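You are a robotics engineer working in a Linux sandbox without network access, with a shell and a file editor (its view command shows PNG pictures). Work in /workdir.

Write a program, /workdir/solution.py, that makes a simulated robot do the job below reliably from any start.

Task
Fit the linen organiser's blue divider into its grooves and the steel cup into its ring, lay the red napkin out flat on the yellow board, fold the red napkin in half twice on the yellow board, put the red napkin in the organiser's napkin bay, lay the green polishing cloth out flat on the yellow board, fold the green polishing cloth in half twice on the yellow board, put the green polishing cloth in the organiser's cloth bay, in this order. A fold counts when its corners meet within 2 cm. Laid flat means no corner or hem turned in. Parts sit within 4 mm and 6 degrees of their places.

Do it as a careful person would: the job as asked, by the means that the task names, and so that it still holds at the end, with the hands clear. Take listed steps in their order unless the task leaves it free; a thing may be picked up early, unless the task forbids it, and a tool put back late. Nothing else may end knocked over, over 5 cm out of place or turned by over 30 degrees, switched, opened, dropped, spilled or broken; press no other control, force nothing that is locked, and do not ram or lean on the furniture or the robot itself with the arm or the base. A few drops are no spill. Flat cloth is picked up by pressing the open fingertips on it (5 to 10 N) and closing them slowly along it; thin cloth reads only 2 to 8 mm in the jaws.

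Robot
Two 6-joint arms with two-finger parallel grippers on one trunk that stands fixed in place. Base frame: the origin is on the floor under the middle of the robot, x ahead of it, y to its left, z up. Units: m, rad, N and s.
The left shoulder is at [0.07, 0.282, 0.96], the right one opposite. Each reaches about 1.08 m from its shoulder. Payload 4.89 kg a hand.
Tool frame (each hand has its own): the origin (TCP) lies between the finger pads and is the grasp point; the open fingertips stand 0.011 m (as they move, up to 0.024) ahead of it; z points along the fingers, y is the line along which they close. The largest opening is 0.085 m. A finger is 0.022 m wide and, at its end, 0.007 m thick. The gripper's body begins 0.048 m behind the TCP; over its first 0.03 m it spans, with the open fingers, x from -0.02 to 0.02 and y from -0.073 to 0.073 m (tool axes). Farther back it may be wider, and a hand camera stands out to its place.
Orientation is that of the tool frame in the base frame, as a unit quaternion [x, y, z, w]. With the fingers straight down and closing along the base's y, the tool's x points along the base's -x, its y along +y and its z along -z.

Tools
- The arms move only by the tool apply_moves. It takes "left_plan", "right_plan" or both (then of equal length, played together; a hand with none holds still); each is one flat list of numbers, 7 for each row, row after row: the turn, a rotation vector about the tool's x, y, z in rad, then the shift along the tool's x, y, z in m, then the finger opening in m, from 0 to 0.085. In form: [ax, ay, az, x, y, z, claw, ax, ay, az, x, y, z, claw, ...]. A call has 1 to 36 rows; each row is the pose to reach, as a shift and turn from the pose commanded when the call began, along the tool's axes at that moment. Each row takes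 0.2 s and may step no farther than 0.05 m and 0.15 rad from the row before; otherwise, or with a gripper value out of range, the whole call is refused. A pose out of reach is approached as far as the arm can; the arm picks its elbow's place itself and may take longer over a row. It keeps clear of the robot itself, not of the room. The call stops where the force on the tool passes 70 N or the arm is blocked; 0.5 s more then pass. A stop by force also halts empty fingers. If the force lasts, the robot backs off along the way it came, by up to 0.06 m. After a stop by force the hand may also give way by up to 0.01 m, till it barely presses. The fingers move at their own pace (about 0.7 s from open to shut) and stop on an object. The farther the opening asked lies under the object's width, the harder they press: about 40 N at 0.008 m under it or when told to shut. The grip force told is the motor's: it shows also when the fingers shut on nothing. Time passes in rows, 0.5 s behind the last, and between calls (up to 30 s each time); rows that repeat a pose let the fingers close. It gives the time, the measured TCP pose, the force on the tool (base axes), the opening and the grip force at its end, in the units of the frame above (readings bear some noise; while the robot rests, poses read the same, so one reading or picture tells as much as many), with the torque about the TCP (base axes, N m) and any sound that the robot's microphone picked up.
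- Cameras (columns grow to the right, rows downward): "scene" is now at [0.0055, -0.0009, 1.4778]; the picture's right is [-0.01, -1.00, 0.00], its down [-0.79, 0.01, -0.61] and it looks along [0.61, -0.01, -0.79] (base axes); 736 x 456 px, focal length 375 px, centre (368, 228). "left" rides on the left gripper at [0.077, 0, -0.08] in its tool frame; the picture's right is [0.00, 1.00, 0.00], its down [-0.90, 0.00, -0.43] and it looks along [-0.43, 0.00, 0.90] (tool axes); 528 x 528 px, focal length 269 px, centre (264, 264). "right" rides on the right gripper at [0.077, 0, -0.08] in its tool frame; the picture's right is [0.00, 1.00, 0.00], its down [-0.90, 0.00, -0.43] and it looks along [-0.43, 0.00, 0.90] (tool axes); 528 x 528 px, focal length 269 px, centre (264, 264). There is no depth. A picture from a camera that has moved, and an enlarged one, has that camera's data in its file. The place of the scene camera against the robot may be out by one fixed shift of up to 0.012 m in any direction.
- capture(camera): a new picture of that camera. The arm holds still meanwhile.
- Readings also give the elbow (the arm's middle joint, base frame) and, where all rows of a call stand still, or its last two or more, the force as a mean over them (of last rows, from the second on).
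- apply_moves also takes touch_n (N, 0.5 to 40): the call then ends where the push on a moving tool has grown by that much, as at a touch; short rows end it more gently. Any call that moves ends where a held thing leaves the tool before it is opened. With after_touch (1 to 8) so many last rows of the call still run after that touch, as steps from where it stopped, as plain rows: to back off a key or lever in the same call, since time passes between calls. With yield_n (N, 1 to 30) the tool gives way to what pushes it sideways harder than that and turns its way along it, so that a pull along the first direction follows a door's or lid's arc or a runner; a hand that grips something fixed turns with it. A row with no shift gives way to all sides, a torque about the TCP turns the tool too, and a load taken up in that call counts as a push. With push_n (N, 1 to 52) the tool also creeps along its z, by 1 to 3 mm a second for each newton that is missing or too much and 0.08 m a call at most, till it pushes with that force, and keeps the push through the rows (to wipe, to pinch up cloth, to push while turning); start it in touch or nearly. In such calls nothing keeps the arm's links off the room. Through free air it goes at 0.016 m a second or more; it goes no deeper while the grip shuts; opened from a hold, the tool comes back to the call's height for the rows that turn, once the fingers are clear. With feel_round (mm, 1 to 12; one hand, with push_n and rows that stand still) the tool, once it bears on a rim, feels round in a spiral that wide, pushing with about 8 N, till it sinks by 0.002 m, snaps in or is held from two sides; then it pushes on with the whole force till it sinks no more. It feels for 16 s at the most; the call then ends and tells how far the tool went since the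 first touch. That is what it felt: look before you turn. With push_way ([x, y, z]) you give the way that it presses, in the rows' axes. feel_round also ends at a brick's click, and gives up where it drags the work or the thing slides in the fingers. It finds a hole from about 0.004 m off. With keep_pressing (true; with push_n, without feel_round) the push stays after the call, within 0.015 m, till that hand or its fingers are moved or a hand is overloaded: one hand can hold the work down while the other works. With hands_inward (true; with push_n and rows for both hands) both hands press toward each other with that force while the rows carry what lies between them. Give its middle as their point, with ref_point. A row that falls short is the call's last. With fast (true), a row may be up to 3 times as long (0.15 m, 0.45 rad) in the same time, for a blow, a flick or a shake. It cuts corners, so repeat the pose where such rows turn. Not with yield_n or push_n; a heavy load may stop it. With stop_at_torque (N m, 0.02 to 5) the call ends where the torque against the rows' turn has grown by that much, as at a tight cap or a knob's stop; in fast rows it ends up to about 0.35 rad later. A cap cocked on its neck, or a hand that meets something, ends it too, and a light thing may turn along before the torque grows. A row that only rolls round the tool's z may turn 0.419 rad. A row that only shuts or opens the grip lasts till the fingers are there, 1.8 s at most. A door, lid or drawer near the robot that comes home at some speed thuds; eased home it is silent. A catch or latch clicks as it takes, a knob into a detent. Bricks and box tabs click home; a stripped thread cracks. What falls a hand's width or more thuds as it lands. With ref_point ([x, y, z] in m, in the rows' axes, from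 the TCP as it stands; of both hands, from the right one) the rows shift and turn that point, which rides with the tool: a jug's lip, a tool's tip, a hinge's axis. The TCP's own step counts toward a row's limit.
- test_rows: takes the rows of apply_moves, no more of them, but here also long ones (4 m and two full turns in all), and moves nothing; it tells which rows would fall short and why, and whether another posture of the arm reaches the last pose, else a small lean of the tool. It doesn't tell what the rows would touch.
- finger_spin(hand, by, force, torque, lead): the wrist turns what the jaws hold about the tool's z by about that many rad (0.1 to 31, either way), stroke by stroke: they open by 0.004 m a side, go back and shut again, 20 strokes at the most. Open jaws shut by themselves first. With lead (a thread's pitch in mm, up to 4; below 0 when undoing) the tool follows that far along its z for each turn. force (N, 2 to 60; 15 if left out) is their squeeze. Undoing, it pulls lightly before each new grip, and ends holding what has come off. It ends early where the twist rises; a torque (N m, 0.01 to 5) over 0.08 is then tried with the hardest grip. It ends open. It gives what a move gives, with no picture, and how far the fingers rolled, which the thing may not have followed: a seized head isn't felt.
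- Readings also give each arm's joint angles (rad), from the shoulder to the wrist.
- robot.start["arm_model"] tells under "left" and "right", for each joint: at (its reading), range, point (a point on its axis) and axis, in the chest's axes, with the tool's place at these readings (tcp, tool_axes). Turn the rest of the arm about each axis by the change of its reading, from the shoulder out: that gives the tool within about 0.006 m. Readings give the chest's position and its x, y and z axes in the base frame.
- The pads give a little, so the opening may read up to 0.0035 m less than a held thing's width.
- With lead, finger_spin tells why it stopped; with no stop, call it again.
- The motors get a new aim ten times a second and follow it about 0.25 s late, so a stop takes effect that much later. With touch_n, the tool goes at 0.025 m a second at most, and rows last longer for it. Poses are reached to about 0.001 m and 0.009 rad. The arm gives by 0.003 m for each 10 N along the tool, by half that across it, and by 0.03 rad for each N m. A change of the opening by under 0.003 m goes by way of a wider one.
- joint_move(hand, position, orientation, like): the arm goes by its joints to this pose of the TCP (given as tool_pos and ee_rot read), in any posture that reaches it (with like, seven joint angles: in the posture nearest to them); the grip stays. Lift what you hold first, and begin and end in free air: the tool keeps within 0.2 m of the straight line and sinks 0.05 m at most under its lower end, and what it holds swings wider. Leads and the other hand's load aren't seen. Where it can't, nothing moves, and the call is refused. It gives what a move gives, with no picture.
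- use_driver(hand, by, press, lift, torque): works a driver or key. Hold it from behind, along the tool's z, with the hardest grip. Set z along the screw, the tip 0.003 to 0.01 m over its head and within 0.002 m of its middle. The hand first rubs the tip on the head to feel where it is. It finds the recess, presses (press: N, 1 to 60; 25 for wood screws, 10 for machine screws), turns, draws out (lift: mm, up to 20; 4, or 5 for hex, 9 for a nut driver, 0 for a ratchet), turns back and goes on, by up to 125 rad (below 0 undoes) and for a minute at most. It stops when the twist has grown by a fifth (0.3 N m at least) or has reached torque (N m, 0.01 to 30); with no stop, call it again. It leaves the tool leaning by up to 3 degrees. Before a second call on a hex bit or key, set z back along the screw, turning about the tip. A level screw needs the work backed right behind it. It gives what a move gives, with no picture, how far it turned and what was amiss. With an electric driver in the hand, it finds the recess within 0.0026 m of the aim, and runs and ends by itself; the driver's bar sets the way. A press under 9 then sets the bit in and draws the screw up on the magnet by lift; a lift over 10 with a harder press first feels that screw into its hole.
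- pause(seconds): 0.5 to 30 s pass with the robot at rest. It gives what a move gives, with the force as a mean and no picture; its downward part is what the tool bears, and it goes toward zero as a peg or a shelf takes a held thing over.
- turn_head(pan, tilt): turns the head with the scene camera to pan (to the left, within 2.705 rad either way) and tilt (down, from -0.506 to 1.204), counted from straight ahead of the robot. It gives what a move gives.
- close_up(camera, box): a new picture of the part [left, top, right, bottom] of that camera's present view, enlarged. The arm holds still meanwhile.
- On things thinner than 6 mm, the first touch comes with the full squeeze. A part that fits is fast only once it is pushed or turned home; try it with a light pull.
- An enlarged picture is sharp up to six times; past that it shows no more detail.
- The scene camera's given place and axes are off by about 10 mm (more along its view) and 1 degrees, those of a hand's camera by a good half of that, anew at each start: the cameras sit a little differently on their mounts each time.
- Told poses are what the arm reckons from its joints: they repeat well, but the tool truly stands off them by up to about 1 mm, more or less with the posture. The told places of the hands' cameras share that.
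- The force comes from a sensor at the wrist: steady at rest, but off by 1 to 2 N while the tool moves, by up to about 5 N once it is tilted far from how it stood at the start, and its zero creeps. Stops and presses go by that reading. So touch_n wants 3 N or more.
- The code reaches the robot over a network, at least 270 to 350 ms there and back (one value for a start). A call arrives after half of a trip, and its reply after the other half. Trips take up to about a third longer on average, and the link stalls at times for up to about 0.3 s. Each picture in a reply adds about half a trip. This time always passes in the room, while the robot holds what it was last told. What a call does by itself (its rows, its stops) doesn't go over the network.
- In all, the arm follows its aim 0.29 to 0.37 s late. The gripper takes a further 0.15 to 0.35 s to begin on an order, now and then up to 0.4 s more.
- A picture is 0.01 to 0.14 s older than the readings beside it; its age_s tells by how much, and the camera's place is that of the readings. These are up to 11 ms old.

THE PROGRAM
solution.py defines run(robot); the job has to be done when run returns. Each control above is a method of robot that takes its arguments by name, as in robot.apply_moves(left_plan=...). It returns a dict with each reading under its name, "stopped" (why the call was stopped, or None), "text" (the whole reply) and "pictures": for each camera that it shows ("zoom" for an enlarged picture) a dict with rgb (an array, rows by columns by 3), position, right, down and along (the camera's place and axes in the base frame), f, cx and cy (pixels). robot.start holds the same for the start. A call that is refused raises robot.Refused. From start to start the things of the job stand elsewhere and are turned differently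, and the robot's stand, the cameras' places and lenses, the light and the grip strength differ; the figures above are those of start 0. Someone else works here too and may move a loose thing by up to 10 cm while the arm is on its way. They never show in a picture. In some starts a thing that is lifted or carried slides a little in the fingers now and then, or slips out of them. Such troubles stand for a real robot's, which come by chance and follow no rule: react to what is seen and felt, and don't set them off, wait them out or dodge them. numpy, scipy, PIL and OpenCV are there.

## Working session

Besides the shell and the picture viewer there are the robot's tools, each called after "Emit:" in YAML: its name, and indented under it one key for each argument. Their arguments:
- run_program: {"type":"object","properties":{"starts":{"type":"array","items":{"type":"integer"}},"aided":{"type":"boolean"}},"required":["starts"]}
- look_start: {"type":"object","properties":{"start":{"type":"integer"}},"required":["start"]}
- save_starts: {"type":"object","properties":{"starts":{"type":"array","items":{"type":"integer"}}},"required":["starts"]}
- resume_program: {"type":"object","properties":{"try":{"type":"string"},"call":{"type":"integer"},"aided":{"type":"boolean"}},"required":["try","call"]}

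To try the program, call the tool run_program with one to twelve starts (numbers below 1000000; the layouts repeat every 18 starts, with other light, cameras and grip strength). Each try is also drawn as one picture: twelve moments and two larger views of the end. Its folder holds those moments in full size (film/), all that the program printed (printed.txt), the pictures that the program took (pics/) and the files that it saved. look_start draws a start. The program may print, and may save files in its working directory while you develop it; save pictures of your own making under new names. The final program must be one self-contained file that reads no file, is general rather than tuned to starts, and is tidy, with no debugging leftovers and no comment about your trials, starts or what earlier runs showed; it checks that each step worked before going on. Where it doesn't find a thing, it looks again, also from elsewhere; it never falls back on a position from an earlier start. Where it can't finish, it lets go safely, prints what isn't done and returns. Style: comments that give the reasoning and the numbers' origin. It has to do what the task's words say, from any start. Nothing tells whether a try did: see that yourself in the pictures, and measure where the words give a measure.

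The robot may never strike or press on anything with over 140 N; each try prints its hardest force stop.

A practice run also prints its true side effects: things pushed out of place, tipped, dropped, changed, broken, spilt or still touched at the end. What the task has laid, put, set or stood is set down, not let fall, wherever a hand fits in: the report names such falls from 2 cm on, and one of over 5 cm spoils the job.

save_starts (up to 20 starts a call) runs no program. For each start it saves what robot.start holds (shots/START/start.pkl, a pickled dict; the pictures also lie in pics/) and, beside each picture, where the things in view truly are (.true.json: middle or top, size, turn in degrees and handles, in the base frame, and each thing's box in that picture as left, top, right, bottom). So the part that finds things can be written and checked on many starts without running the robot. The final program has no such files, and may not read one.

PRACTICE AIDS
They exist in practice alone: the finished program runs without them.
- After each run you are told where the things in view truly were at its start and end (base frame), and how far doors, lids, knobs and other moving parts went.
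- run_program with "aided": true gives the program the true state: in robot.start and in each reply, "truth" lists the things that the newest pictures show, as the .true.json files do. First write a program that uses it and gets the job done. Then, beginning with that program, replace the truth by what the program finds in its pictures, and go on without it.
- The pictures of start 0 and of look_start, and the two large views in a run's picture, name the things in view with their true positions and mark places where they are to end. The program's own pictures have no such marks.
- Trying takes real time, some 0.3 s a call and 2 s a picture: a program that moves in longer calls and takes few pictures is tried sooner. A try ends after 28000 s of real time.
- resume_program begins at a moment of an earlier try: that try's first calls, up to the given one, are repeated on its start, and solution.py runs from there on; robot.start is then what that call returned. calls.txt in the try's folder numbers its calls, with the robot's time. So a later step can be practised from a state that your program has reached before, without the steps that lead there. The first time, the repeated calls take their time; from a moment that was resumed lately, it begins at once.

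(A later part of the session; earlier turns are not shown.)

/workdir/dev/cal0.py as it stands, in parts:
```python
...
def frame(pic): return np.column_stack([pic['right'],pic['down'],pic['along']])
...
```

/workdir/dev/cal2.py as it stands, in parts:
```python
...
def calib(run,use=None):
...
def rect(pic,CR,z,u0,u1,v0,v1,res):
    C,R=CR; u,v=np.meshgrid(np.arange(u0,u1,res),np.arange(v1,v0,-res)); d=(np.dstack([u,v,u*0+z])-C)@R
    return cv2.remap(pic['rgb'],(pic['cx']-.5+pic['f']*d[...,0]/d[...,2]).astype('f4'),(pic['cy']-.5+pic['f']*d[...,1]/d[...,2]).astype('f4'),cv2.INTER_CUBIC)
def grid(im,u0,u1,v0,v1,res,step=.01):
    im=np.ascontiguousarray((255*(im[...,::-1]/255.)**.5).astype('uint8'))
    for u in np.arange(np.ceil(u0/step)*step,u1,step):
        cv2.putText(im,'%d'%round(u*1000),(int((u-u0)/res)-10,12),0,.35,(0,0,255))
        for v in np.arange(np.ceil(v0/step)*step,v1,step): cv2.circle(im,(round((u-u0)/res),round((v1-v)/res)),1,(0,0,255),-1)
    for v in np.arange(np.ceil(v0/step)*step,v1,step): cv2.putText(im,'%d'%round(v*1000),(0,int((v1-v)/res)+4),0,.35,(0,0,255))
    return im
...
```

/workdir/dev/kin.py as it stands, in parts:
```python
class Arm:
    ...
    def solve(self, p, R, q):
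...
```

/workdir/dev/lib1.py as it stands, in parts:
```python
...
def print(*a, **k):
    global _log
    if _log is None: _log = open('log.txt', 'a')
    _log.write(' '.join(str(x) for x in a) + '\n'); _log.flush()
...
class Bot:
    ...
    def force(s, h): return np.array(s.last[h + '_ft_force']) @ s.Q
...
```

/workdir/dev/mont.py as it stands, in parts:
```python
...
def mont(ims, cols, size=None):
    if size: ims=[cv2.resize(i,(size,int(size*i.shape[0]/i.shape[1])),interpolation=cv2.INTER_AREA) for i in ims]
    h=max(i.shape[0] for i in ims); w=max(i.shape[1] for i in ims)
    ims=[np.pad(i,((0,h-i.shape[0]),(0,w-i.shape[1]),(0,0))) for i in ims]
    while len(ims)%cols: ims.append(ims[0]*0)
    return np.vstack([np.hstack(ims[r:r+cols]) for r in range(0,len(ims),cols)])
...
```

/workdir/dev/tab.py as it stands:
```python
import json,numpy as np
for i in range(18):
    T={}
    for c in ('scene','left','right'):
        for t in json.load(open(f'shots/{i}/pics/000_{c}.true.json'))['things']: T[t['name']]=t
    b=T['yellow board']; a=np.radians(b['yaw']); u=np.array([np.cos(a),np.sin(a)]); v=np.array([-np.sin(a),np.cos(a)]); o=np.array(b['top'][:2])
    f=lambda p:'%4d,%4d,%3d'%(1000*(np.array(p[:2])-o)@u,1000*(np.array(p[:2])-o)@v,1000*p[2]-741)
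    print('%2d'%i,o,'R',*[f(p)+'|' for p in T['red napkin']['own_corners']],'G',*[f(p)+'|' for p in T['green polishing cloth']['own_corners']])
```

View /tmp/m.png

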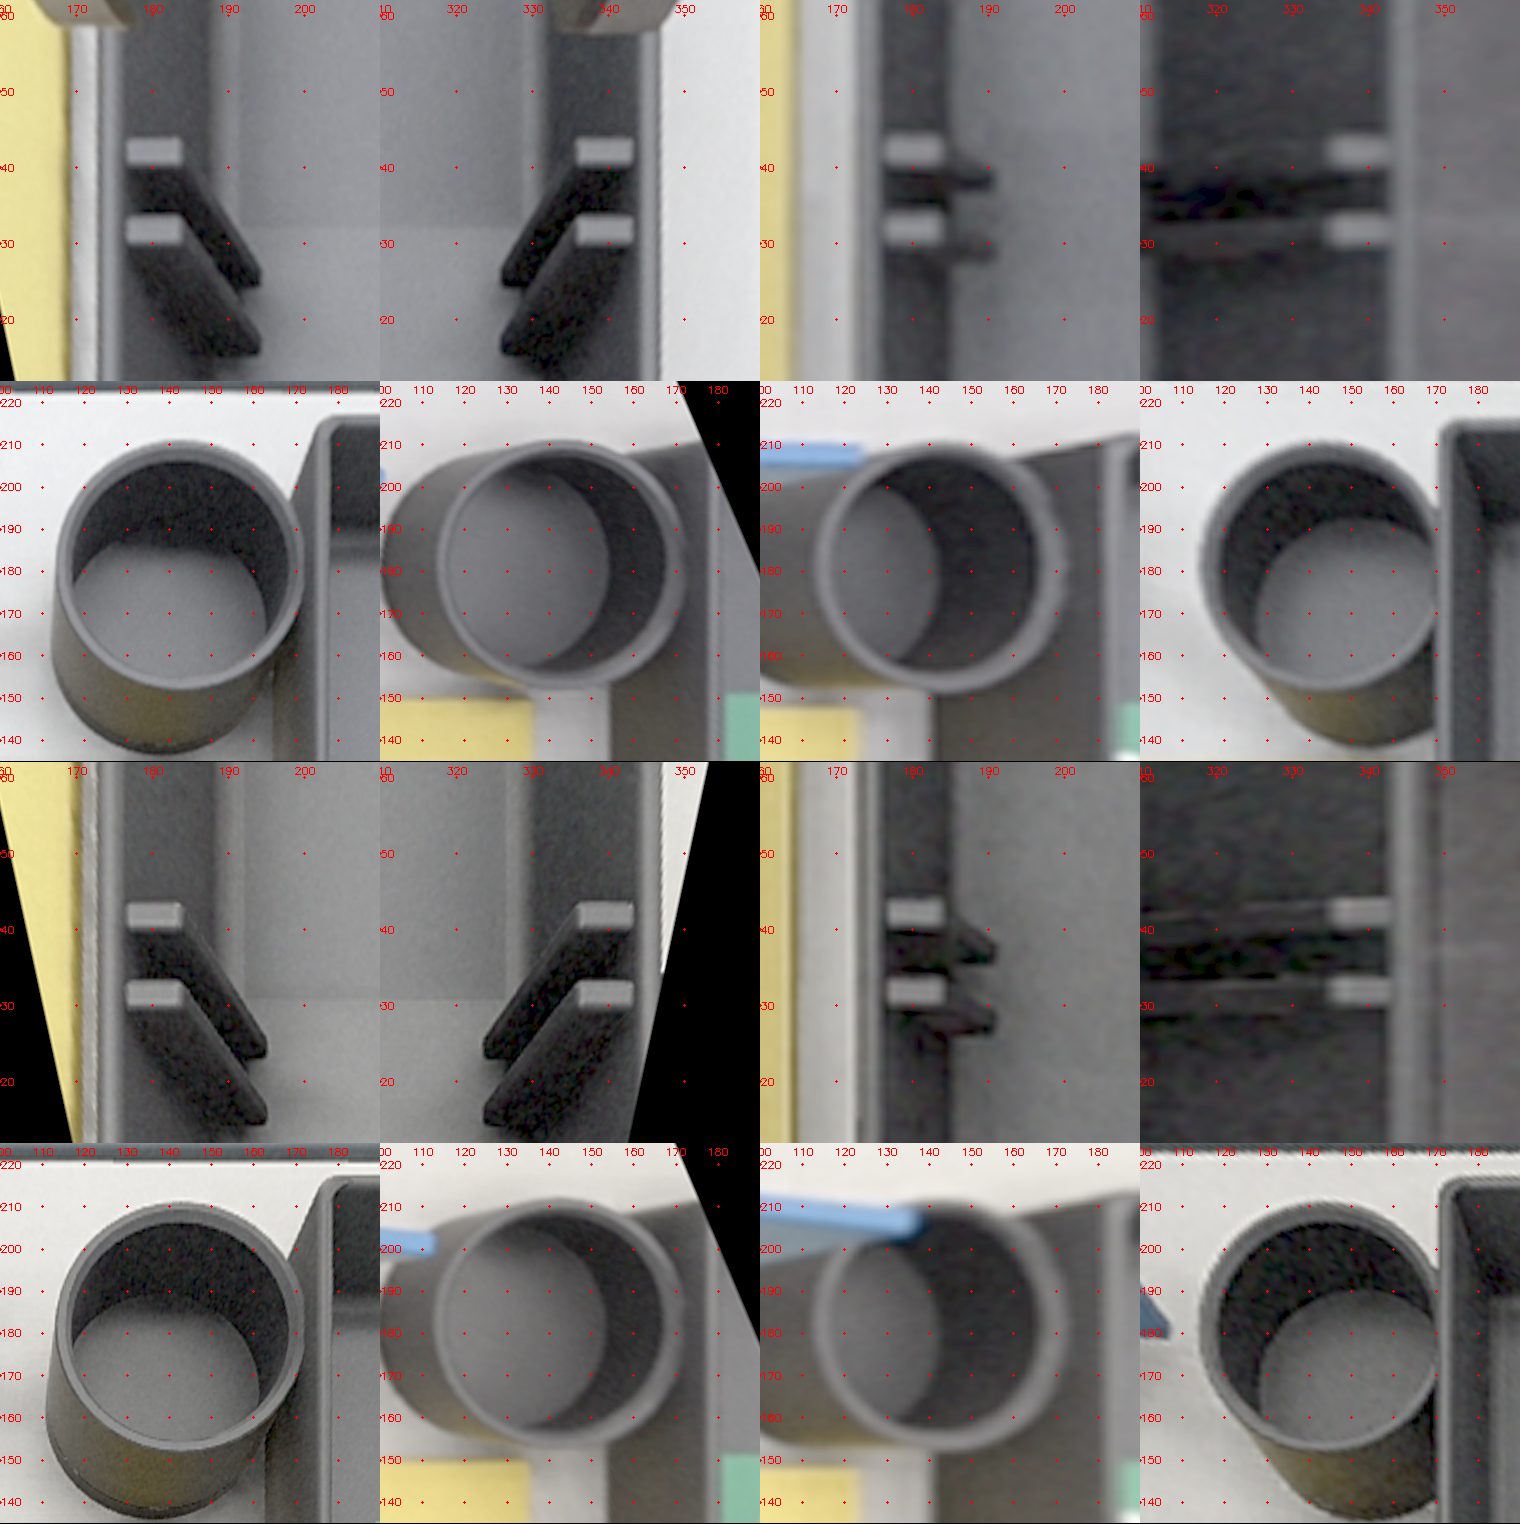

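```bash
cd /workdir
python3 dev/tab.py; python3 - <<'E'
import sys; sys.path.insert(0,'dev')
from cal2 import *
ims=[]
for run in sorted(glob.glob('runs/021_*')):
    cam=calib(run); pic=pickle.load(open(f'{run}/my_k_l5.pkl','rb'))[0]; w=(-.46,.04,-.25,.35)
    im=rect(pic,cam('l',pic),.742,*w,.001); ims.append(grid((255*(im/255.)**2).astype('uint8'),*w,.001,.05))
cv2.imwrite('/tmp/m.png',mont(ims,3))
E
```

```text
 0 [ 0.721 -0.081] R -418,-171,-24| -185,-200,-43| -125,  16,  6| -368,  72,  0| G -406,  -4,-26| -159,   4,  4| -166, 266,  0| -405, 257,-32|
 1 [ 0.721 -0.01 ] R -365,-198,-40| -116,-193,-32| -124,  36,  4| -373,  26,  0| G -405,   0, -7| -147,  21,  6| -163, 283,  0| -408, 262,-30|
 2 [ 0.686 -0.045] R -403,-200,-14| -156,-198,-39| -134,  26,  7| -381,  46,  0| G -411,  19,-43| -182, -21,  0| -137, 236,  0| -393, 276, -9|
 3 [ 0.651 -0.01 ] R -357,-208,-32| -111,-183, -1| -149,  66,  5| -394,  25, -1| G -407,  19,-34| -169,  25,  1| -171, 287,  0| -406, 280,-38|
 4 [ 0.651 -0.081] R -372,-184,  0| -123,-183, -1| -120,  68,  4| -369,  67,  0| G -406,  33,-51| -188,  -5,  0| -146, 253,  0| -398, 284,-23|
 5 [ 0.686 -0.187] R -410,-197,-11| -164,-193,-47| -132,  20,  7| -379,  48,  0| G -405, -19, -8| -149,   6,  6| -171, 267,  0| -410, 242,-33|
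 6 [0.651 0.061] R -379,-202,-35| -130,-197,-24| -143,  43,  7| -391,  28, -1| G -409,  16,-30| -167,  13,  2| -160, 276,  0| -406, 279,-26|
 7 [ 0.686 -0.187] R -418,-175,-30| -187,-204,-36| -136,  23,  8| -381,  71,  0| G -417,  31,-34| -176,   0,  1| -139, 259,  0| -392, 284,-24|
 8 [ 0.757 -0.045] R -410,-178,-24| -171,-192, -2| -154,  59,  0| -398,  72,-12| G -415,  14,-25| -167,  12,  1| -161, 274,  0| -404, 275,-31|
 9 [ 0.721 -0.01 ] R -412,-194, -8| -165,-200,-20| -149,  43,  5| -395,  56, -5| G -412,  -7,-11| -156,  13,  4| -173, 274,  0| -408, 253,-38|
10 [0.721 0.061] R -360,-200,-42| -114,-192, -9| -146,  55,  6| -392,  21, -1| G -409,  -7, -7| -151,   1,  5| -156, 264,  0| -411, 254,-17|
11 [ 0.651 -0.151] R -376,-178,  0| -127,-190, -2| -111,  60,  4| -361,  72,  0| G -414,  24,-30| -169,   4,  1| -146, 263,  0| -400, 278,-23|
12 [ 0.651 -0.01 ] R -415,-193, -6| -168,-198,-42| -133,  23,  7| -380,  55,  0| G -392,  14,  1| -132,  12,  8| -126, 275,  0| -386, 276, -5|
13 [0.686 0.025] R -416,-198, -7| -168,-200,-31| -148,  33,  5| -395,  51, -3| G -419,  26,-20| -166,  18,  1| -156, 281,  0| -403, 274,-36|
14 [ 0.721 -0.081] R -406,-194,-31| -159,-195,-43| -142,  25,  6| -391,  40, -1| G -411, -15, -3| -153, -38,  5| -126, 222,  0| -385, 246,  0|
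15 [ 0.651 -0.01 ] R -413,-204,-36| -165,-196,-33| -168,  33,  0| -408,  27,-22| G -417,  -7,-26| -169, -16,  1| -157, 245,  0| -410, 254,-19|
16 [ 0.615 -0.116] R -412,-203, -8| -164,-199,-10| -164,  49,  0| -410,  47,-11| G -405, -12, -2| -146,   0,  6| -152, 261,  0| -409, 251,-11|
17 [0.651 0.061] R -406,-202,-29| -173,-200,-23| -163,  41,  0| -410,  48, -9| G -392, -17,  1| -134,  15,  6| -164, 276,  0| -411, 243,-24|
runs/021_start10 2510 rms 0.36 board [0.  0.  1.9] L [  0.6  -5.4 -10.5   3.3 -13.1   1.3] R [ 4.4 -2.2 -0.7 -1.8 -5.6 -1.3] [-0.3 -0.4 -0.6 -0.1]
runs/021_start14 2375 rms 0.33 board [ 1.8  0.2 -0.4] L [ -2.2  -1.8 -19.    6.5  -3.7   7.4] R [-3.9 -0.7  2.3  1.5  0.7 -7.2] [-0.1 -0.4 -0.4 -0.1]
runs/021_start16 2375 rms 0.27 board [ 0.3 -0.9 -0.3] L [-0.8 -1.7 -0.9 -5.8  3.   6.5] R [ 0.2  1.1 -7.5 -4.2  7.5  3.8] [-0.3 -0.3  0.1 -0.1]
runs/021_start23 2446 rms 0.34 board [ 0.  -0.2 -1.5] L [ 0.7 -0.9 -0.5 -1.7  2.3 -1.8] R [-0.7 -1.9 -9.5  3.1 -6.7 -1.3] [-0.4 -0.4 -0.  -0.1]
runs/021_start26 2567 rms 0.34 board [ 0.1 -0.5 -0.4] L [ 2.   7.1 -0.3  2.  -4.3 -6.4] R [ 4.3 -7.  12.4 -9.5 -1.1 -2.3] [-0.3 -0.4  0.2 -0. ]
runs/021_start4 2454 rms 0.31 board [ 0.1  0.3 -1.5] L [ 1.7  3.  -3.7  2.  -4.7 -8.2] R [ -2.9  -2.3 -15.3   6.9   1.7  -0.4] [-0.6 -0.3 -0.5 -0.1]
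```

View /tmp/m.png

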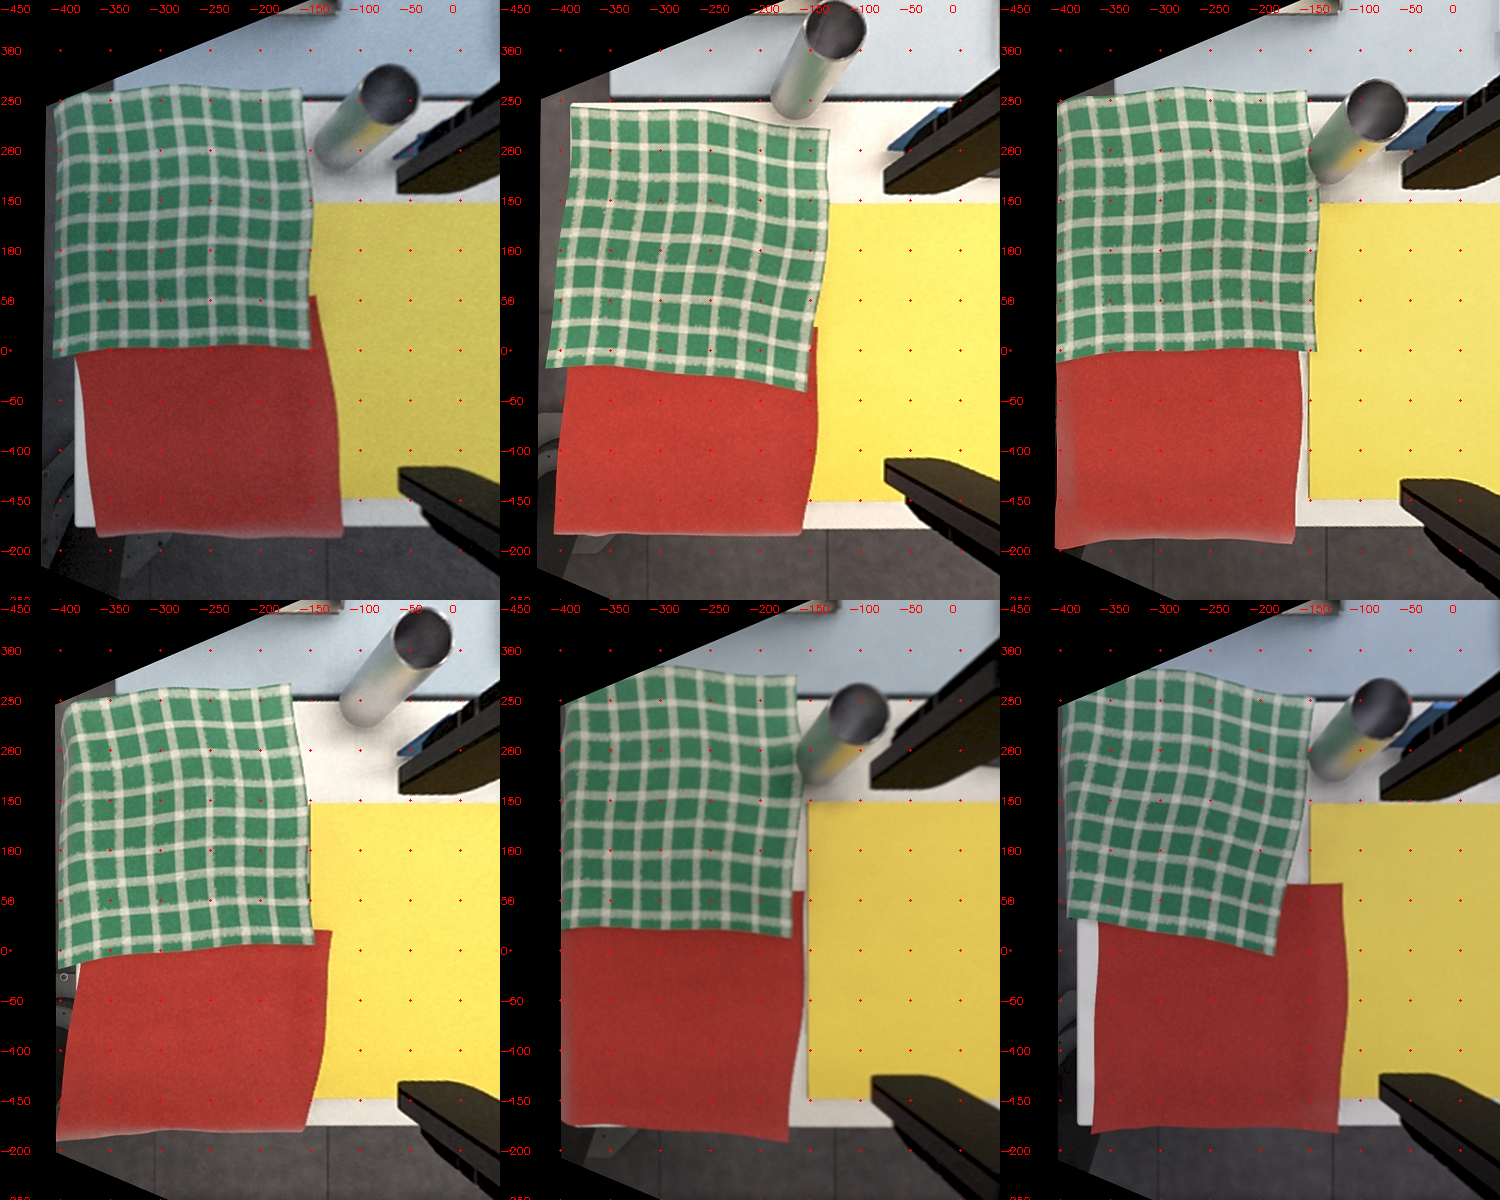

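```bash
mkdir -p /workdir/dev/src /workdir/dev/state; cd /workdir/dev/src
cat > a_head.py <<'E'
"""Stock the linen organiser: fit the divider and the cup, then fold and stow both cloths.

All places are in the board frame. Its origin is the middle of the yellow board's top, u points to
the organiser, v runs from the napkin bay to the cloth bay, and z is up. A hand's pose is the point
where its shut fingertips meet, with the tool's axes as the columns of a matrix.
"""
import cv2
import numpy as np
from scipy.spatial.transform import Rotation

U, V, UP = np.eye(3)
LEFT, RIGHT = 'left', 'right'
HANDS = (LEFT, RIGHT)

# The things' own measures (m).
BOARD = np.array([.152, .147])      # half sizes
TABLE = -.004                       # the board is 4 mm thick
LABEL = np.array([.060, .022])      # half sizes of the label on each bay's floor
DIVIDER = np.array([.0825, .0025, .0275])   # half sizes
DIVIDER_FOOT = .002                 # its lower edge while it stands in its rest
CUP_RADIUS, CUP_HEIGHT = .025, .070
# The organiser, measured from the middle between its grooves.
FLOOR, WALL, RING_TOP = .001, .031, .024
LABELS = {'red': -.090 * V, 'green': .090 * V}
BAYS = {'red': -.087 * V, 'green': .087 * V}
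RING = np.array([-.1172, .1440, 0])

# The gripper (m).
OPEN = .085
TIP = .024                          # the shut fingertips, ahead of the TCP
CAMERA = np.array([.077, 0, -.080 - TIP])   # the hand camera, from the shut fingertips
WRIST = .266                        # the wrist, behind the shut fingertips


class Unfinished(Exception):
    """A step could not be done, in spite of its retries."""


def unit(v):
    return np.asarray(v, float) / np.linalg.norm(v)


def flat(p):
    return np.array([p[0], p[1], 0.])


def spin(axis, angle):
    return Rotation.from_rotvec(unit(axis) * angle).as_matrix()


def bearing(v):
    return float(np.arctan2(v[1], v[0]))


def wrap(angle, period=2 * np.pi):
    return (angle + period / 2) % period - period / 2


def heading(way, lean=0.):
    """Tool axes with the fingers down, closing across `way`, and the camera looking along it.

    A positive lean swings the fingers toward `way`.
    """
    x = -unit(flat(way))
    return np.column_stack([x, np.cross(-UP, x), -UP]) @ spin(-V, lean)


def fit(residuals, guess, spread, gates):
    """Gauss-Newton fit that trusts `guess` within `spread` and ignores residuals over each gate."""
    guess, spread = np.array(guess, float), np.array(spread, float)
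    x = guess.copy()
    for gate in gates:
        r = residuals(x)
        slopes = np.column_stack([(residuals(x + step * 1e-3) - r) * 1e3 for step in np.diag(spread)])
        weights = np.clip(1 - (r / gate) ** 2, 0, 1) ** 2 / gate ** 2
        x = x - spread * np.linalg.solve(slopes.T @ (slopes * weights[:, None]) + np.eye(len(x)),
                                         slopes.T @ (weights * r) + (x - guess) / spread)
    return x


E
cat > b_motion.py <<'E'
# ---------------------------------------------------------------- moving

class Arm:
    """One arm's kinematics in the base frame, from the model that the robot gives at the start."""

    def __init__(self, model, chest, chest_axes):
        live = [i for i, axis in enumerate(model['axis']) if np.any(axis)]
        self.rest = np.array(model['at'])[live]
        self.limits = np.array(model['range'])[live]
        self.points = np.array(model['point'])[live] @ chest_axes + chest
        self.axes = np.array([unit(model['axis'][i]) for i in live]) @ chest_axes
        self.tcp = np.array(model['tcp']) @ chest_axes + chest
        self.tool = (np.array(model['tool_axes']) @ chest_axes).T

    def forward(self, angles):
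        R, shift, points, axes = np.eye(3), np.zeros(3), [], []
        turns = Rotation.from_rotvec(self.axes * (angles - self.rest)[:, None]).as_matrix()
        for turn, point, axis in zip(turns, self.points, self.axes):
            points.append(R @ point + shift)
            axes.append(R @ axis)
            shift = shift + R @ (point - turn @ point)
            R = R @ turn
        return R @ self.tcp + shift, R @ self.tool, np.array(points), np.array(axes)

    def reaches(self, tcp, R):
        """Whether the pose has a posture with the elbow still bent and no joint at its stop."""
        angles = self.rest.copy()
        for _ in range(30):
            at, turned, points, axes = self.forward(angles)
            error = np.r_[tcp - at, Rotation.from_matrix(R @ turned.T).as_rotvec() * .3]
            if np.linalg.norm(error) < 3e-4:
                angles[5] = wrap(angles[5])
                slack = min((angles - self.limits[:, 0]).min(), (self.limits[:, 1] - angles).min())
                return angles[2] > .25 and slack > .05
            J = np.c_[np.cross(axes, at - points), axes * .3].T
            step = J.T @ np.linalg.solve(J @ J.T + 1e-4 * np.eye(6), error)
            angles += step * min(1, .5 / np.abs(step).max())
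            angles[2] = max(angles[2], .02)
        return False


class Hands:
    """Both arms, moved in the board frame. A goal is (point, axes, opening); None keeps a part."""

    PARKS = {LEFT: (np.array([-.27, .15, .19]), heading(U)), RIGHT: (np.array([.08, -.30, .19]), heading(V))}
    CLEAR = .10     # fingertips this high pass over everything on the work table

    def __init__(self, robot):
        self.robot = robot
        self.last = dict(robot.start)
        self.origin, self.axes = np.zeros(3), np.eye(3)
        chest = np.array(self.last['chest position']), np.array(self.last['chest axes'])
        self.arms = {hand: Arm(self.last['arm_model'][hand], *chest) for hand in HANDS}
        self.claw = {hand: min(OPEN, self.gap(hand)) for hand in HANDS}

    def call(self, control, **arguments):
        reply = getattr(self.robot, control)(**arguments)
        self.last.update(reply)
        return reply

    def local(self, point):
        return (np.array(point) - self.origin) @ self.axes

    def rot(self, hand):
        return self.axes.T @ Rotation.from_quat(self.last[hand + '_ee_rot']).as_matrix()

    def pos(self, hand):
        return self.local(self.last[hand + '_tool_pos']) + self.rot(hand)[:, 2] * TIP

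    def gap(self, hand):
        return self.last[hand + '_finger_gap']

    def reaches(self, hand, point, R):
        return self.arms[hand].reaches(self.origin + self.axes @ (point - R[:, 2] * TIP), self.axes @ R)

    def outward(self, hand, point):
        """The level way from the arm's first joint to the point."""
        return flat(point - self.local(self.arms[hand].points[0]))

    def down(self, hand):
        """Straight down, in the hand's axes."""
        return [float(x) for x in -self.rot(hand)[2]]

    def play(self, paths, **options):
        """Run each hand's list of goals as rows. Returns why it stopped early, or None."""
        count = max(map(len, paths.values()))
        for first in range(0, count, 36):
            plans = {}
            for hand, path in paths.items():
                R0 = self.rot(hand)
                tcp = self.pos(hand) - R0[:, 2] * TIP
                rows = []
                for point, R, claw in (path + path[-1:] * (count - len(path)))[first:first + 36]:
                    rows += [*Rotation.from_matrix(R0.T @ R).as_rotvec(), *(point - R[:, 2] * TIP - tcp) @ R0, claw]
                    self.claw[hand] = claw
                plans[hand + '_plan'] = [float(x) for x in rows]
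            stopped = self.call('apply_moves', **plans, **options)['stopped']
            if stopped:
                return stopped
        return None

    def split(self, hand, point, R):
        """The tool's axes as a heading angle and a tilt vector.

        The wrist cannot roll through the heading that faces the arm's own base, so the angle is
        counted from the opposite one. The wrist stands 0.127 m beside the plane of the arm.
        """
        hinge = np.cross(-UP, R[:, 2])
        sine = np.linalg.norm(hinge)
        tilt = hinge / max(sine, 1e-9) * np.arctan2(sine, -R[2, 2])
        way = -(Rotation.from_rotvec(-tilt).as_matrix() @ R)[:, 0]
        out = self.outward(hand, point - R[:, 2] * WRIST)
        middle = bearing(out) + (1 if hand == LEFT else -1) * np.arcsin(.127 / np.linalg.norm(out))
        return np.r_[middle + wrap(bearing(way) - middle), tilt]

    def go(self, goals, step=.04, turn=.13, hold=0, **options):
        """Move the hands together along straight lines through their goals, then hold for some rows."""
        goals = {hand: goal if isinstance(goal, list) else [goal] for hand, goal in goals.items()}
        paths = {hand: [(self.pos(hand), self.rot(hand), self.claw[hand])] for hand in goals}
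        for leg in range(max(map(len, goals.values()))):
            legs, rows = {}, 1
            for hand, goal in goals.items():
                a = paths[hand][-1]
                b = [old if new is None else new for old, new in zip(a, goal[min(leg, len(goal) - 1)])]
                start = self.split(hand, *a[:2])
                change = self.split(hand, *b[:2]) - start
                angle = np.linalg.norm(change)
                rows = max(rows, (np.linalg.norm(b[0] - a[0]) + TIP * angle) / step, angle / turn)
                legs[hand] = a[0], b[0] - a[0], start, change, b[2]
            rows = int(np.ceil(rows))
            for hand, (point, shift, start, change, claw) in legs.items():
                for part in np.arange(1, rows + 1) / rows:
                    angle, *tilt = start + change * part
                    R = Rotation.from_rotvec(tilt).as_matrix() @ heading([np.cos(angle), np.sin(angle)])
                    paths[hand].append((point + shift * part, R, claw))
        return self.play({hand: path[1:] + path[-1:] * hold for hand, path in paths.items()}, **options)

    def travel(self, goals, hold=1):
        """Go up, across and down to each hand's goal."""
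        def raised(point):
            return flat(point) + UP * max(point[2], self.CLEAR)
        stopped = self.go({hand: [(raised(self.pos(hand)), None, None), (raised(point), R, claw), (point, R, claw)]
                           for hand, (point, R, claw) in goals.items()}, step=.045, hold=hold)
        if stopped and 'left the tool' not in stopped:
            raise Unfinished('an arm was stopped on its way: ' + stopped)

    def park(self, *hands):
        away = [hand for hand in hands if np.linalg.norm(self.pos(hand) - self.PARKS[hand][0]) > .02]
        if away:
            self.travel({hand: (*self.PARKS[hand], OPEN) for hand in away}, hold=0)

    def grip(self, claw, *hands):
        self.claw.update({hand: claw for hand in hands})
        self.call('apply_moves', **{hand + '_plan': [0.] * 6 + [float(claw)] for hand in hands})

    def press(self, hand, force, rows, **options):
        """Creep straight down until the hand pushes with this force."""
        return self.play({hand: [(self.pos(hand), self.rot(hand), self.claw[hand])] * rows},
                         push_n=force, push_way=self.down(hand), **options)


E
cat > c_vision.py <<'E'
# ---------------------------------------------------------------- seeing

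# Hue range (degrees) and least saturation; wide enough for the cameras' colour casts.
# The blue limit leaves out the pale blue of the next table.
COLOURS = {'yellow': (38, 72, .40), 'red': (-20, 16, .42), 'green': (110, 180, .20), 'blue': (195, 230, .42)}


def disc(radius):
    return cv2.getStructuringElement(cv2.MORPH_ELLIPSE, (2 * radius + 1,) * 2)


def blobs(mask):
    """The outer contours in a mask, largest first."""
    found = cv2.findContours(mask.astype(np.uint8), cv2.RETR_EXTERNAL, cv2.CHAIN_APPROX_NONE)[0]
    return sorted((contour[:, 0] for contour in found), key=cv2.contourArea, reverse=True)


def rectangle(points):
    """Middle, angle of the long side and (long, short) sizes of the least rectangle round the points."""
    middle, size, angle = cv2.minAreaRect(np.float32(points)[:, :2] * 1000)
    angle = np.radians(angle) + (np.pi / 2 if size[1] > size[0] else 0)
    return flat(middle) / 1000, wrap(angle, np.pi), np.sort(size)[::-1] / 1000


class View:
    """A picture with its camera, which `locate` sets in the board frame."""

    def __init__(self, camera, picture):
        self.camera, self.rgb, self.f = camera, picture['rgb'], picture['f']
        self.centre = np.array([picture['cx'], picture['cy']]) - .5
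        self.told = np.array(picture['position']), np.column_stack([picture[k] for k in ('right', 'down', 'along')])
        self.outlines = {}

    def locate(self, origin, axes, mount):
        """`mount` is how the camera truly sits against its told place: a shift and a turn."""
        place, R = self.told
        self.place = (place + R @ mount[:3] - origin) @ axes
        self.R = axes.T @ R @ Rotation.from_rotvec(mount[3:]).as_matrix()
        return self

    def pixels(self, points):
        seen = (points - self.place) @ self.R
        return self.centre + self.f * seen[..., :2] / np.maximum(seen[..., 2:], 1e-3)

    def cast(self, pixels, z):
        """Where the pixels' rays meet the level plane at this height."""
        rays = np.c_[(pixels - self.centre) / self.f, np.ones(len(pixels))] @ self.R.T
        return self.place + rays * ((z - self.place[2]) / np.minimum(rays[:, 2:], -1e-3))

    def plan(self, image, z, middle, half, step):
        """The image as seen straight down on a level plane; columns follow u and rows follow v."""
        u, v = np.meshgrid(*(m + np.arange(-half, half + step / 2, step) for m in middle[:2]))
        where = self.pixels(np.dstack([u, v, np.full_like(u, z)])).astype(np.float32)
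        return cv2.remap(np.float32(image), where[..., 0], where[..., 1], cv2.INTER_LINEAR)

    def mask(self, colour):
        low, high, least = COLOURS[colour]
        smooth = cv2.GaussianBlur(np.float32(self.rgb) / 255, (0, 0), .8)
        hue, saturation, value = np.moveaxis(cv2.cvtColor(smooth, cv2.COLOR_RGB2HSV), -1, 0)
        return ((hue - low) % 360 < high - low) & (saturation > least) & (value > .15)

    def outline(self, colour):
        """Points where the colour falls to half its strength, to a quarter of a pixel."""
        if colour not in self.outlines:
            r, g, b = np.moveaxis(cv2.GaussianBlur(np.float32(self.rgb), (0, 0), .7), -1, 0)
            strength = {'yellow': g - b, 'red': r - g, 'green': g - r}[colour]
            inner = cv2.erode(np.float32(self.mask(colour)), disc(1))
            level = cv2.blur(strength * inner, (21, 21)) / np.maximum(cv2.blur(inner, (21, 21)), 1e-3)
            share = cv2.resize(np.where(level > 5, strength / np.maximum(level, 5), 0), None, fx=4, fy=4)
            edges = [(edge[::16] - 1.5) / 4 for edge in blobs(share > .5) if cv2.contourArea(edge) > 2000]
            self.outlines[colour] = self.within(np.vstack(edges + [np.zeros((0, 2))]))
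        return self.outlines[colour]

    def within(self, pixels):
        return pixels[((pixels > 3) & (pixels < np.array(self.rgb.shape[1::-1]) - 4)).all(1)]

    def outside(self, colour, z, middle, yaw, half):
        """The colour's outline on a plane, and how many pixels it lies outside a rectangle there."""
        points = self.cast(self.outline(colour), z)
        beyond = (np.abs(((points - middle) @ spin(UP, yaw))[:, :2]) - half).max(1)
        return points, beyond * self.f / np.linalg.norm(points - self.place, axis=1)

    def board_errors(self):
        """The cloths hide the board's -u edge, so that one is left out."""
        points, errors = self.outside('yellow', 0, 0, 0, BOARD)
        return np.where(points[:, 0] > -.09, errors, 1e3)

    def label_errors(self, organiser):
        middle, yaw = flat(organiser), organiser[2]
        return np.concatenate([self.outside(colour, FLOOR, middle + spin(UP, yaw) @ place, yaw, LABEL)[1]
                               for colour, place in LABELS.items()])

    def organiser_guess(self):
        """The organiser's (u, v, yaw) from a patch of the size of one of its labels, or None."""
        for colour, place in LABELS.items():
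            for edge in blobs(cv2.morphologyEx(np.uint8(self.mask(colour)), cv2.MORPH_CLOSE, disc(2)))[:8]:
                middle, yaw, size = rectangle(self.cast(edge, FLOOR))
                if np.abs(size / LABEL / 2 - 1).max() < .17 and middle[0] > BOARD[0] and abs(yaw) < .7:
                    return np.r_[(middle - spin(UP, yaw) @ place)[:2], yaw]
        return None

    def divider_errors(self, edge, middle, R):
        """How many pixels each edge point lies outside the outline of a divider in this pose."""
        signs = np.array([(a, b, c) for a in (-1, 1) for b in (-1, 1) for c in (-1, 1)])
        corners = self.pixels(middle + (signs * DIVIDER) @ R.T)
        hull = corners[cv2.convexHull(np.float32(corners), returnPoints=False)[:, 0]]
        sides = np.roll(hull, -1, 0) - hull
        normals = sides[:, ::-1] * [1, -1] / np.linalg.norm(sides, axis=1)[:, None]
        return (edge @ normals.T - (hull * normals).sum(1)).max(1)

    def divider_edge(self):
        pieces = [edge for edge in blobs(self.mask('blue')) if len(edge) > 60]
        return self.within(np.vstack(pieces + [np.zeros((0, 2))]))[::2]

    def upright_divider(self, foot):
        """The (u, v, yaw) of the divider, standing with its lower edge at this height, or None."""
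        edge, best = self.divider_edge(), (0, None)

        def errors(x):
            return self.divider_errors(edge, flat(x) + UP * (foot + DIVIDER[2]), spin(UP, x[2]))
        for piece in blobs(self.mask('blue'))[:3]:
            top = self.cast(piece, foot + 2 * DIVIDER[2])
            middle, yaw, size = rectangle(top)
            if not .09 < size[0] < .22:
                continue
            # Cast on the plane of the top edge, the side face falls toward the camera.
            away = spin(UP, yaw) @ V
            away *= np.sign(away @ (middle - self.place))
            middle = middle + away * (size[1] / 2 - DIVIDER[1])
            pose = fit(errors, [*middle[:2], yaw], [.03, .03, .2], (30, 20, 12, 8, 5, 3, 3, 3))
            best = max(best, ((np.abs(errors(pose)) < 2).sum() * 2 / len(piece), pose), key=lambda b: b[0])
        return best[1] if best[0] > .45 else None

    def rim_scores(self, z, middle, half, step):
        """For each place in a square, the share of a circle of the cup's size that shows as an edge."""
        margin = int(round(CUP_RADIUS / step)) + 4
        image = cv2.GaussianBlur(self.plan(np.sqrt(self.rgb / 255), z, middle, half + margin * step, step), (0, 0), .8)
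        gu, gv = (cv2.Sobel(image, cv2.CV_32F, *order, scale=1 / 8) for order in ((1, 0), (0, 1)))
        # Edge directions as doubled angles: the steel is lighter than its ground here, darker there.
        cosine, sine, power = (gu * gu - gv * gv).sum(2), (2 * gu * gv).sum(2), (gu * gu + gv * gv).sum(2)
        power += (12 * step) ** 2 * 3
        u, v = np.meshgrid(*[np.arange(-margin, margin + 1) * step] * 2)
        ring = np.exp(-((np.hypot(u, v) - CUP_RADIUS + .0005) / .0012) ** 2)
        angle = 2 * np.arctan2(v, u)
        scores = sum(cv2.filter2D(part / power, -1, np.float32(ring * wave(angle) / ring.sum()))
                     for part, wave in ((cosine, np.cos), (sine, np.sin)))
        return scores[margin:-margin, margin:-margin]


def cup_rim(views, z, middle, half, step=.001):
    """The best place for the cup's rim at this height in a square, and its score from 0 to 1."""
    scores = np.mean([view.rim_scores(z, middle, half, step) for view in views], 0)
    row, column = np.unravel_index(scores.argmax(), scores.shape)
    return flat(middle) + flat(np.array([column, row]) * step - half), scores.max()


E
cd /workdir; cat > dev/tv1.py <<'E'
import pickle,glob,json,time,sys
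exec(''.join(open(f'dev/src/{n}.py').read() for n in ('a_head','b_motion','c_vision')))
np.set_printoptions(precision=1,suppress=True,linewidth=200)
for s in range(18):
    st=pickle.load(open(f'shots/{s}/start.pkl','rb')); T={t['name']:t for t in json.load(open(f'shots/{s}/pics/000_scene.true.json'))['things']}
    view=View('scene',st['pictures']['scene']).locate(np.zeros(3),np.eye(3),np.zeros(6))
    edge=blobs(view.mask('yellow'))[0]; middle,yaw,size=rectangle(view.cast(edge,.75)); out=[]
    for k in range(4):
        view.locate(middle+UP*.75,spin(UP,yaw+k*np.pi/2),np.zeros(6)); g=view.organiser_guess(); out.append(g)
    print(s,size*1000,np.degrees(yaw).round(1),(middle-T['yellow board']['top'])[:2]*1000,[None if g is None else g*1000 for g in out])
E
python3 dev/tv1.py
```

```text
0 [314.9 302.3] -44.5 [26.7 12.9] [array([266.6,  36. ,   8.7]), None, None, None]
1 [299.6 293.6] -45.7 [26.  -2.8] [array([264.1,  38.5,   4.5]), None, None, None]
2 [290.7 287.6] -45.7 [2.2 1.9] [array([252.7,  38.3,  -0.2]), None, None, None]
3 [306.4 302.7] -45.0 [-5.5 -6. ] [array([255.3,  32. ,  -0.2]), None, None, None]
4 [310.5 295.4] -44.9 [7.2 3.4] [array([265.6,  37.1,   4.2]), None, None, None]
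5 [299.4 295. ] -45.8 [13.2 -8.6] [array([261.7,  37.4,  19.7]), None, None, None]
6 [305.9 287.2] -45.2 [ -2.9 -29. ] [array([263.3,  39.4,   3.9]), None, None, None]
7 [295.5 285.8] -44.9 [-13.9  18.3] [array([254.9,  37.8,  10.2]), None, None, None]
8 [300.6 297.2] -45.7 [-18.8   0.9] [array([258.7,  35.1,   4.4]), None, None, None]
9 [306.6 304. ] 44.5 [10.2  6.9] [None, None, None, array([259.6,  32.9,  12.7])]
10 [300.7 283.8] -44.4 [  8.6 -26.5] [array([267.9,  40. ,  22.4]), None, None, None]
11 [301.7 294.1] -43.1 [25.   4.8] [array([261.1,  36. ,   2.2]), None, None, None]
12 [314.  305.3] 44.5 [16.4  1.5] [None, None, None, array([259. ,  33.3,  24.4])]
13 [307.4 304.3] -45.0 [-1.7 20.6] [None, None, None, None]
14 [302.7 300.3] -44.2 [4.7 5.5] [array([263.9,  36.7,  14.1]), None, None, None]
15 [299.2 288.1] -44.7 [-14.5   0.4] [array([257.6,  38.4,  -7.6]), None, None, None]
16 [305.8 297.3] -44.3 [ 5.2 18. ] [array([259.7,  37.8,  11.3]), None, None, None]
17 [292.9 291.3] -44.7 [ 2.8 18.1] [array([251.1,  35.5,  -4.4]), None, None, None]
```

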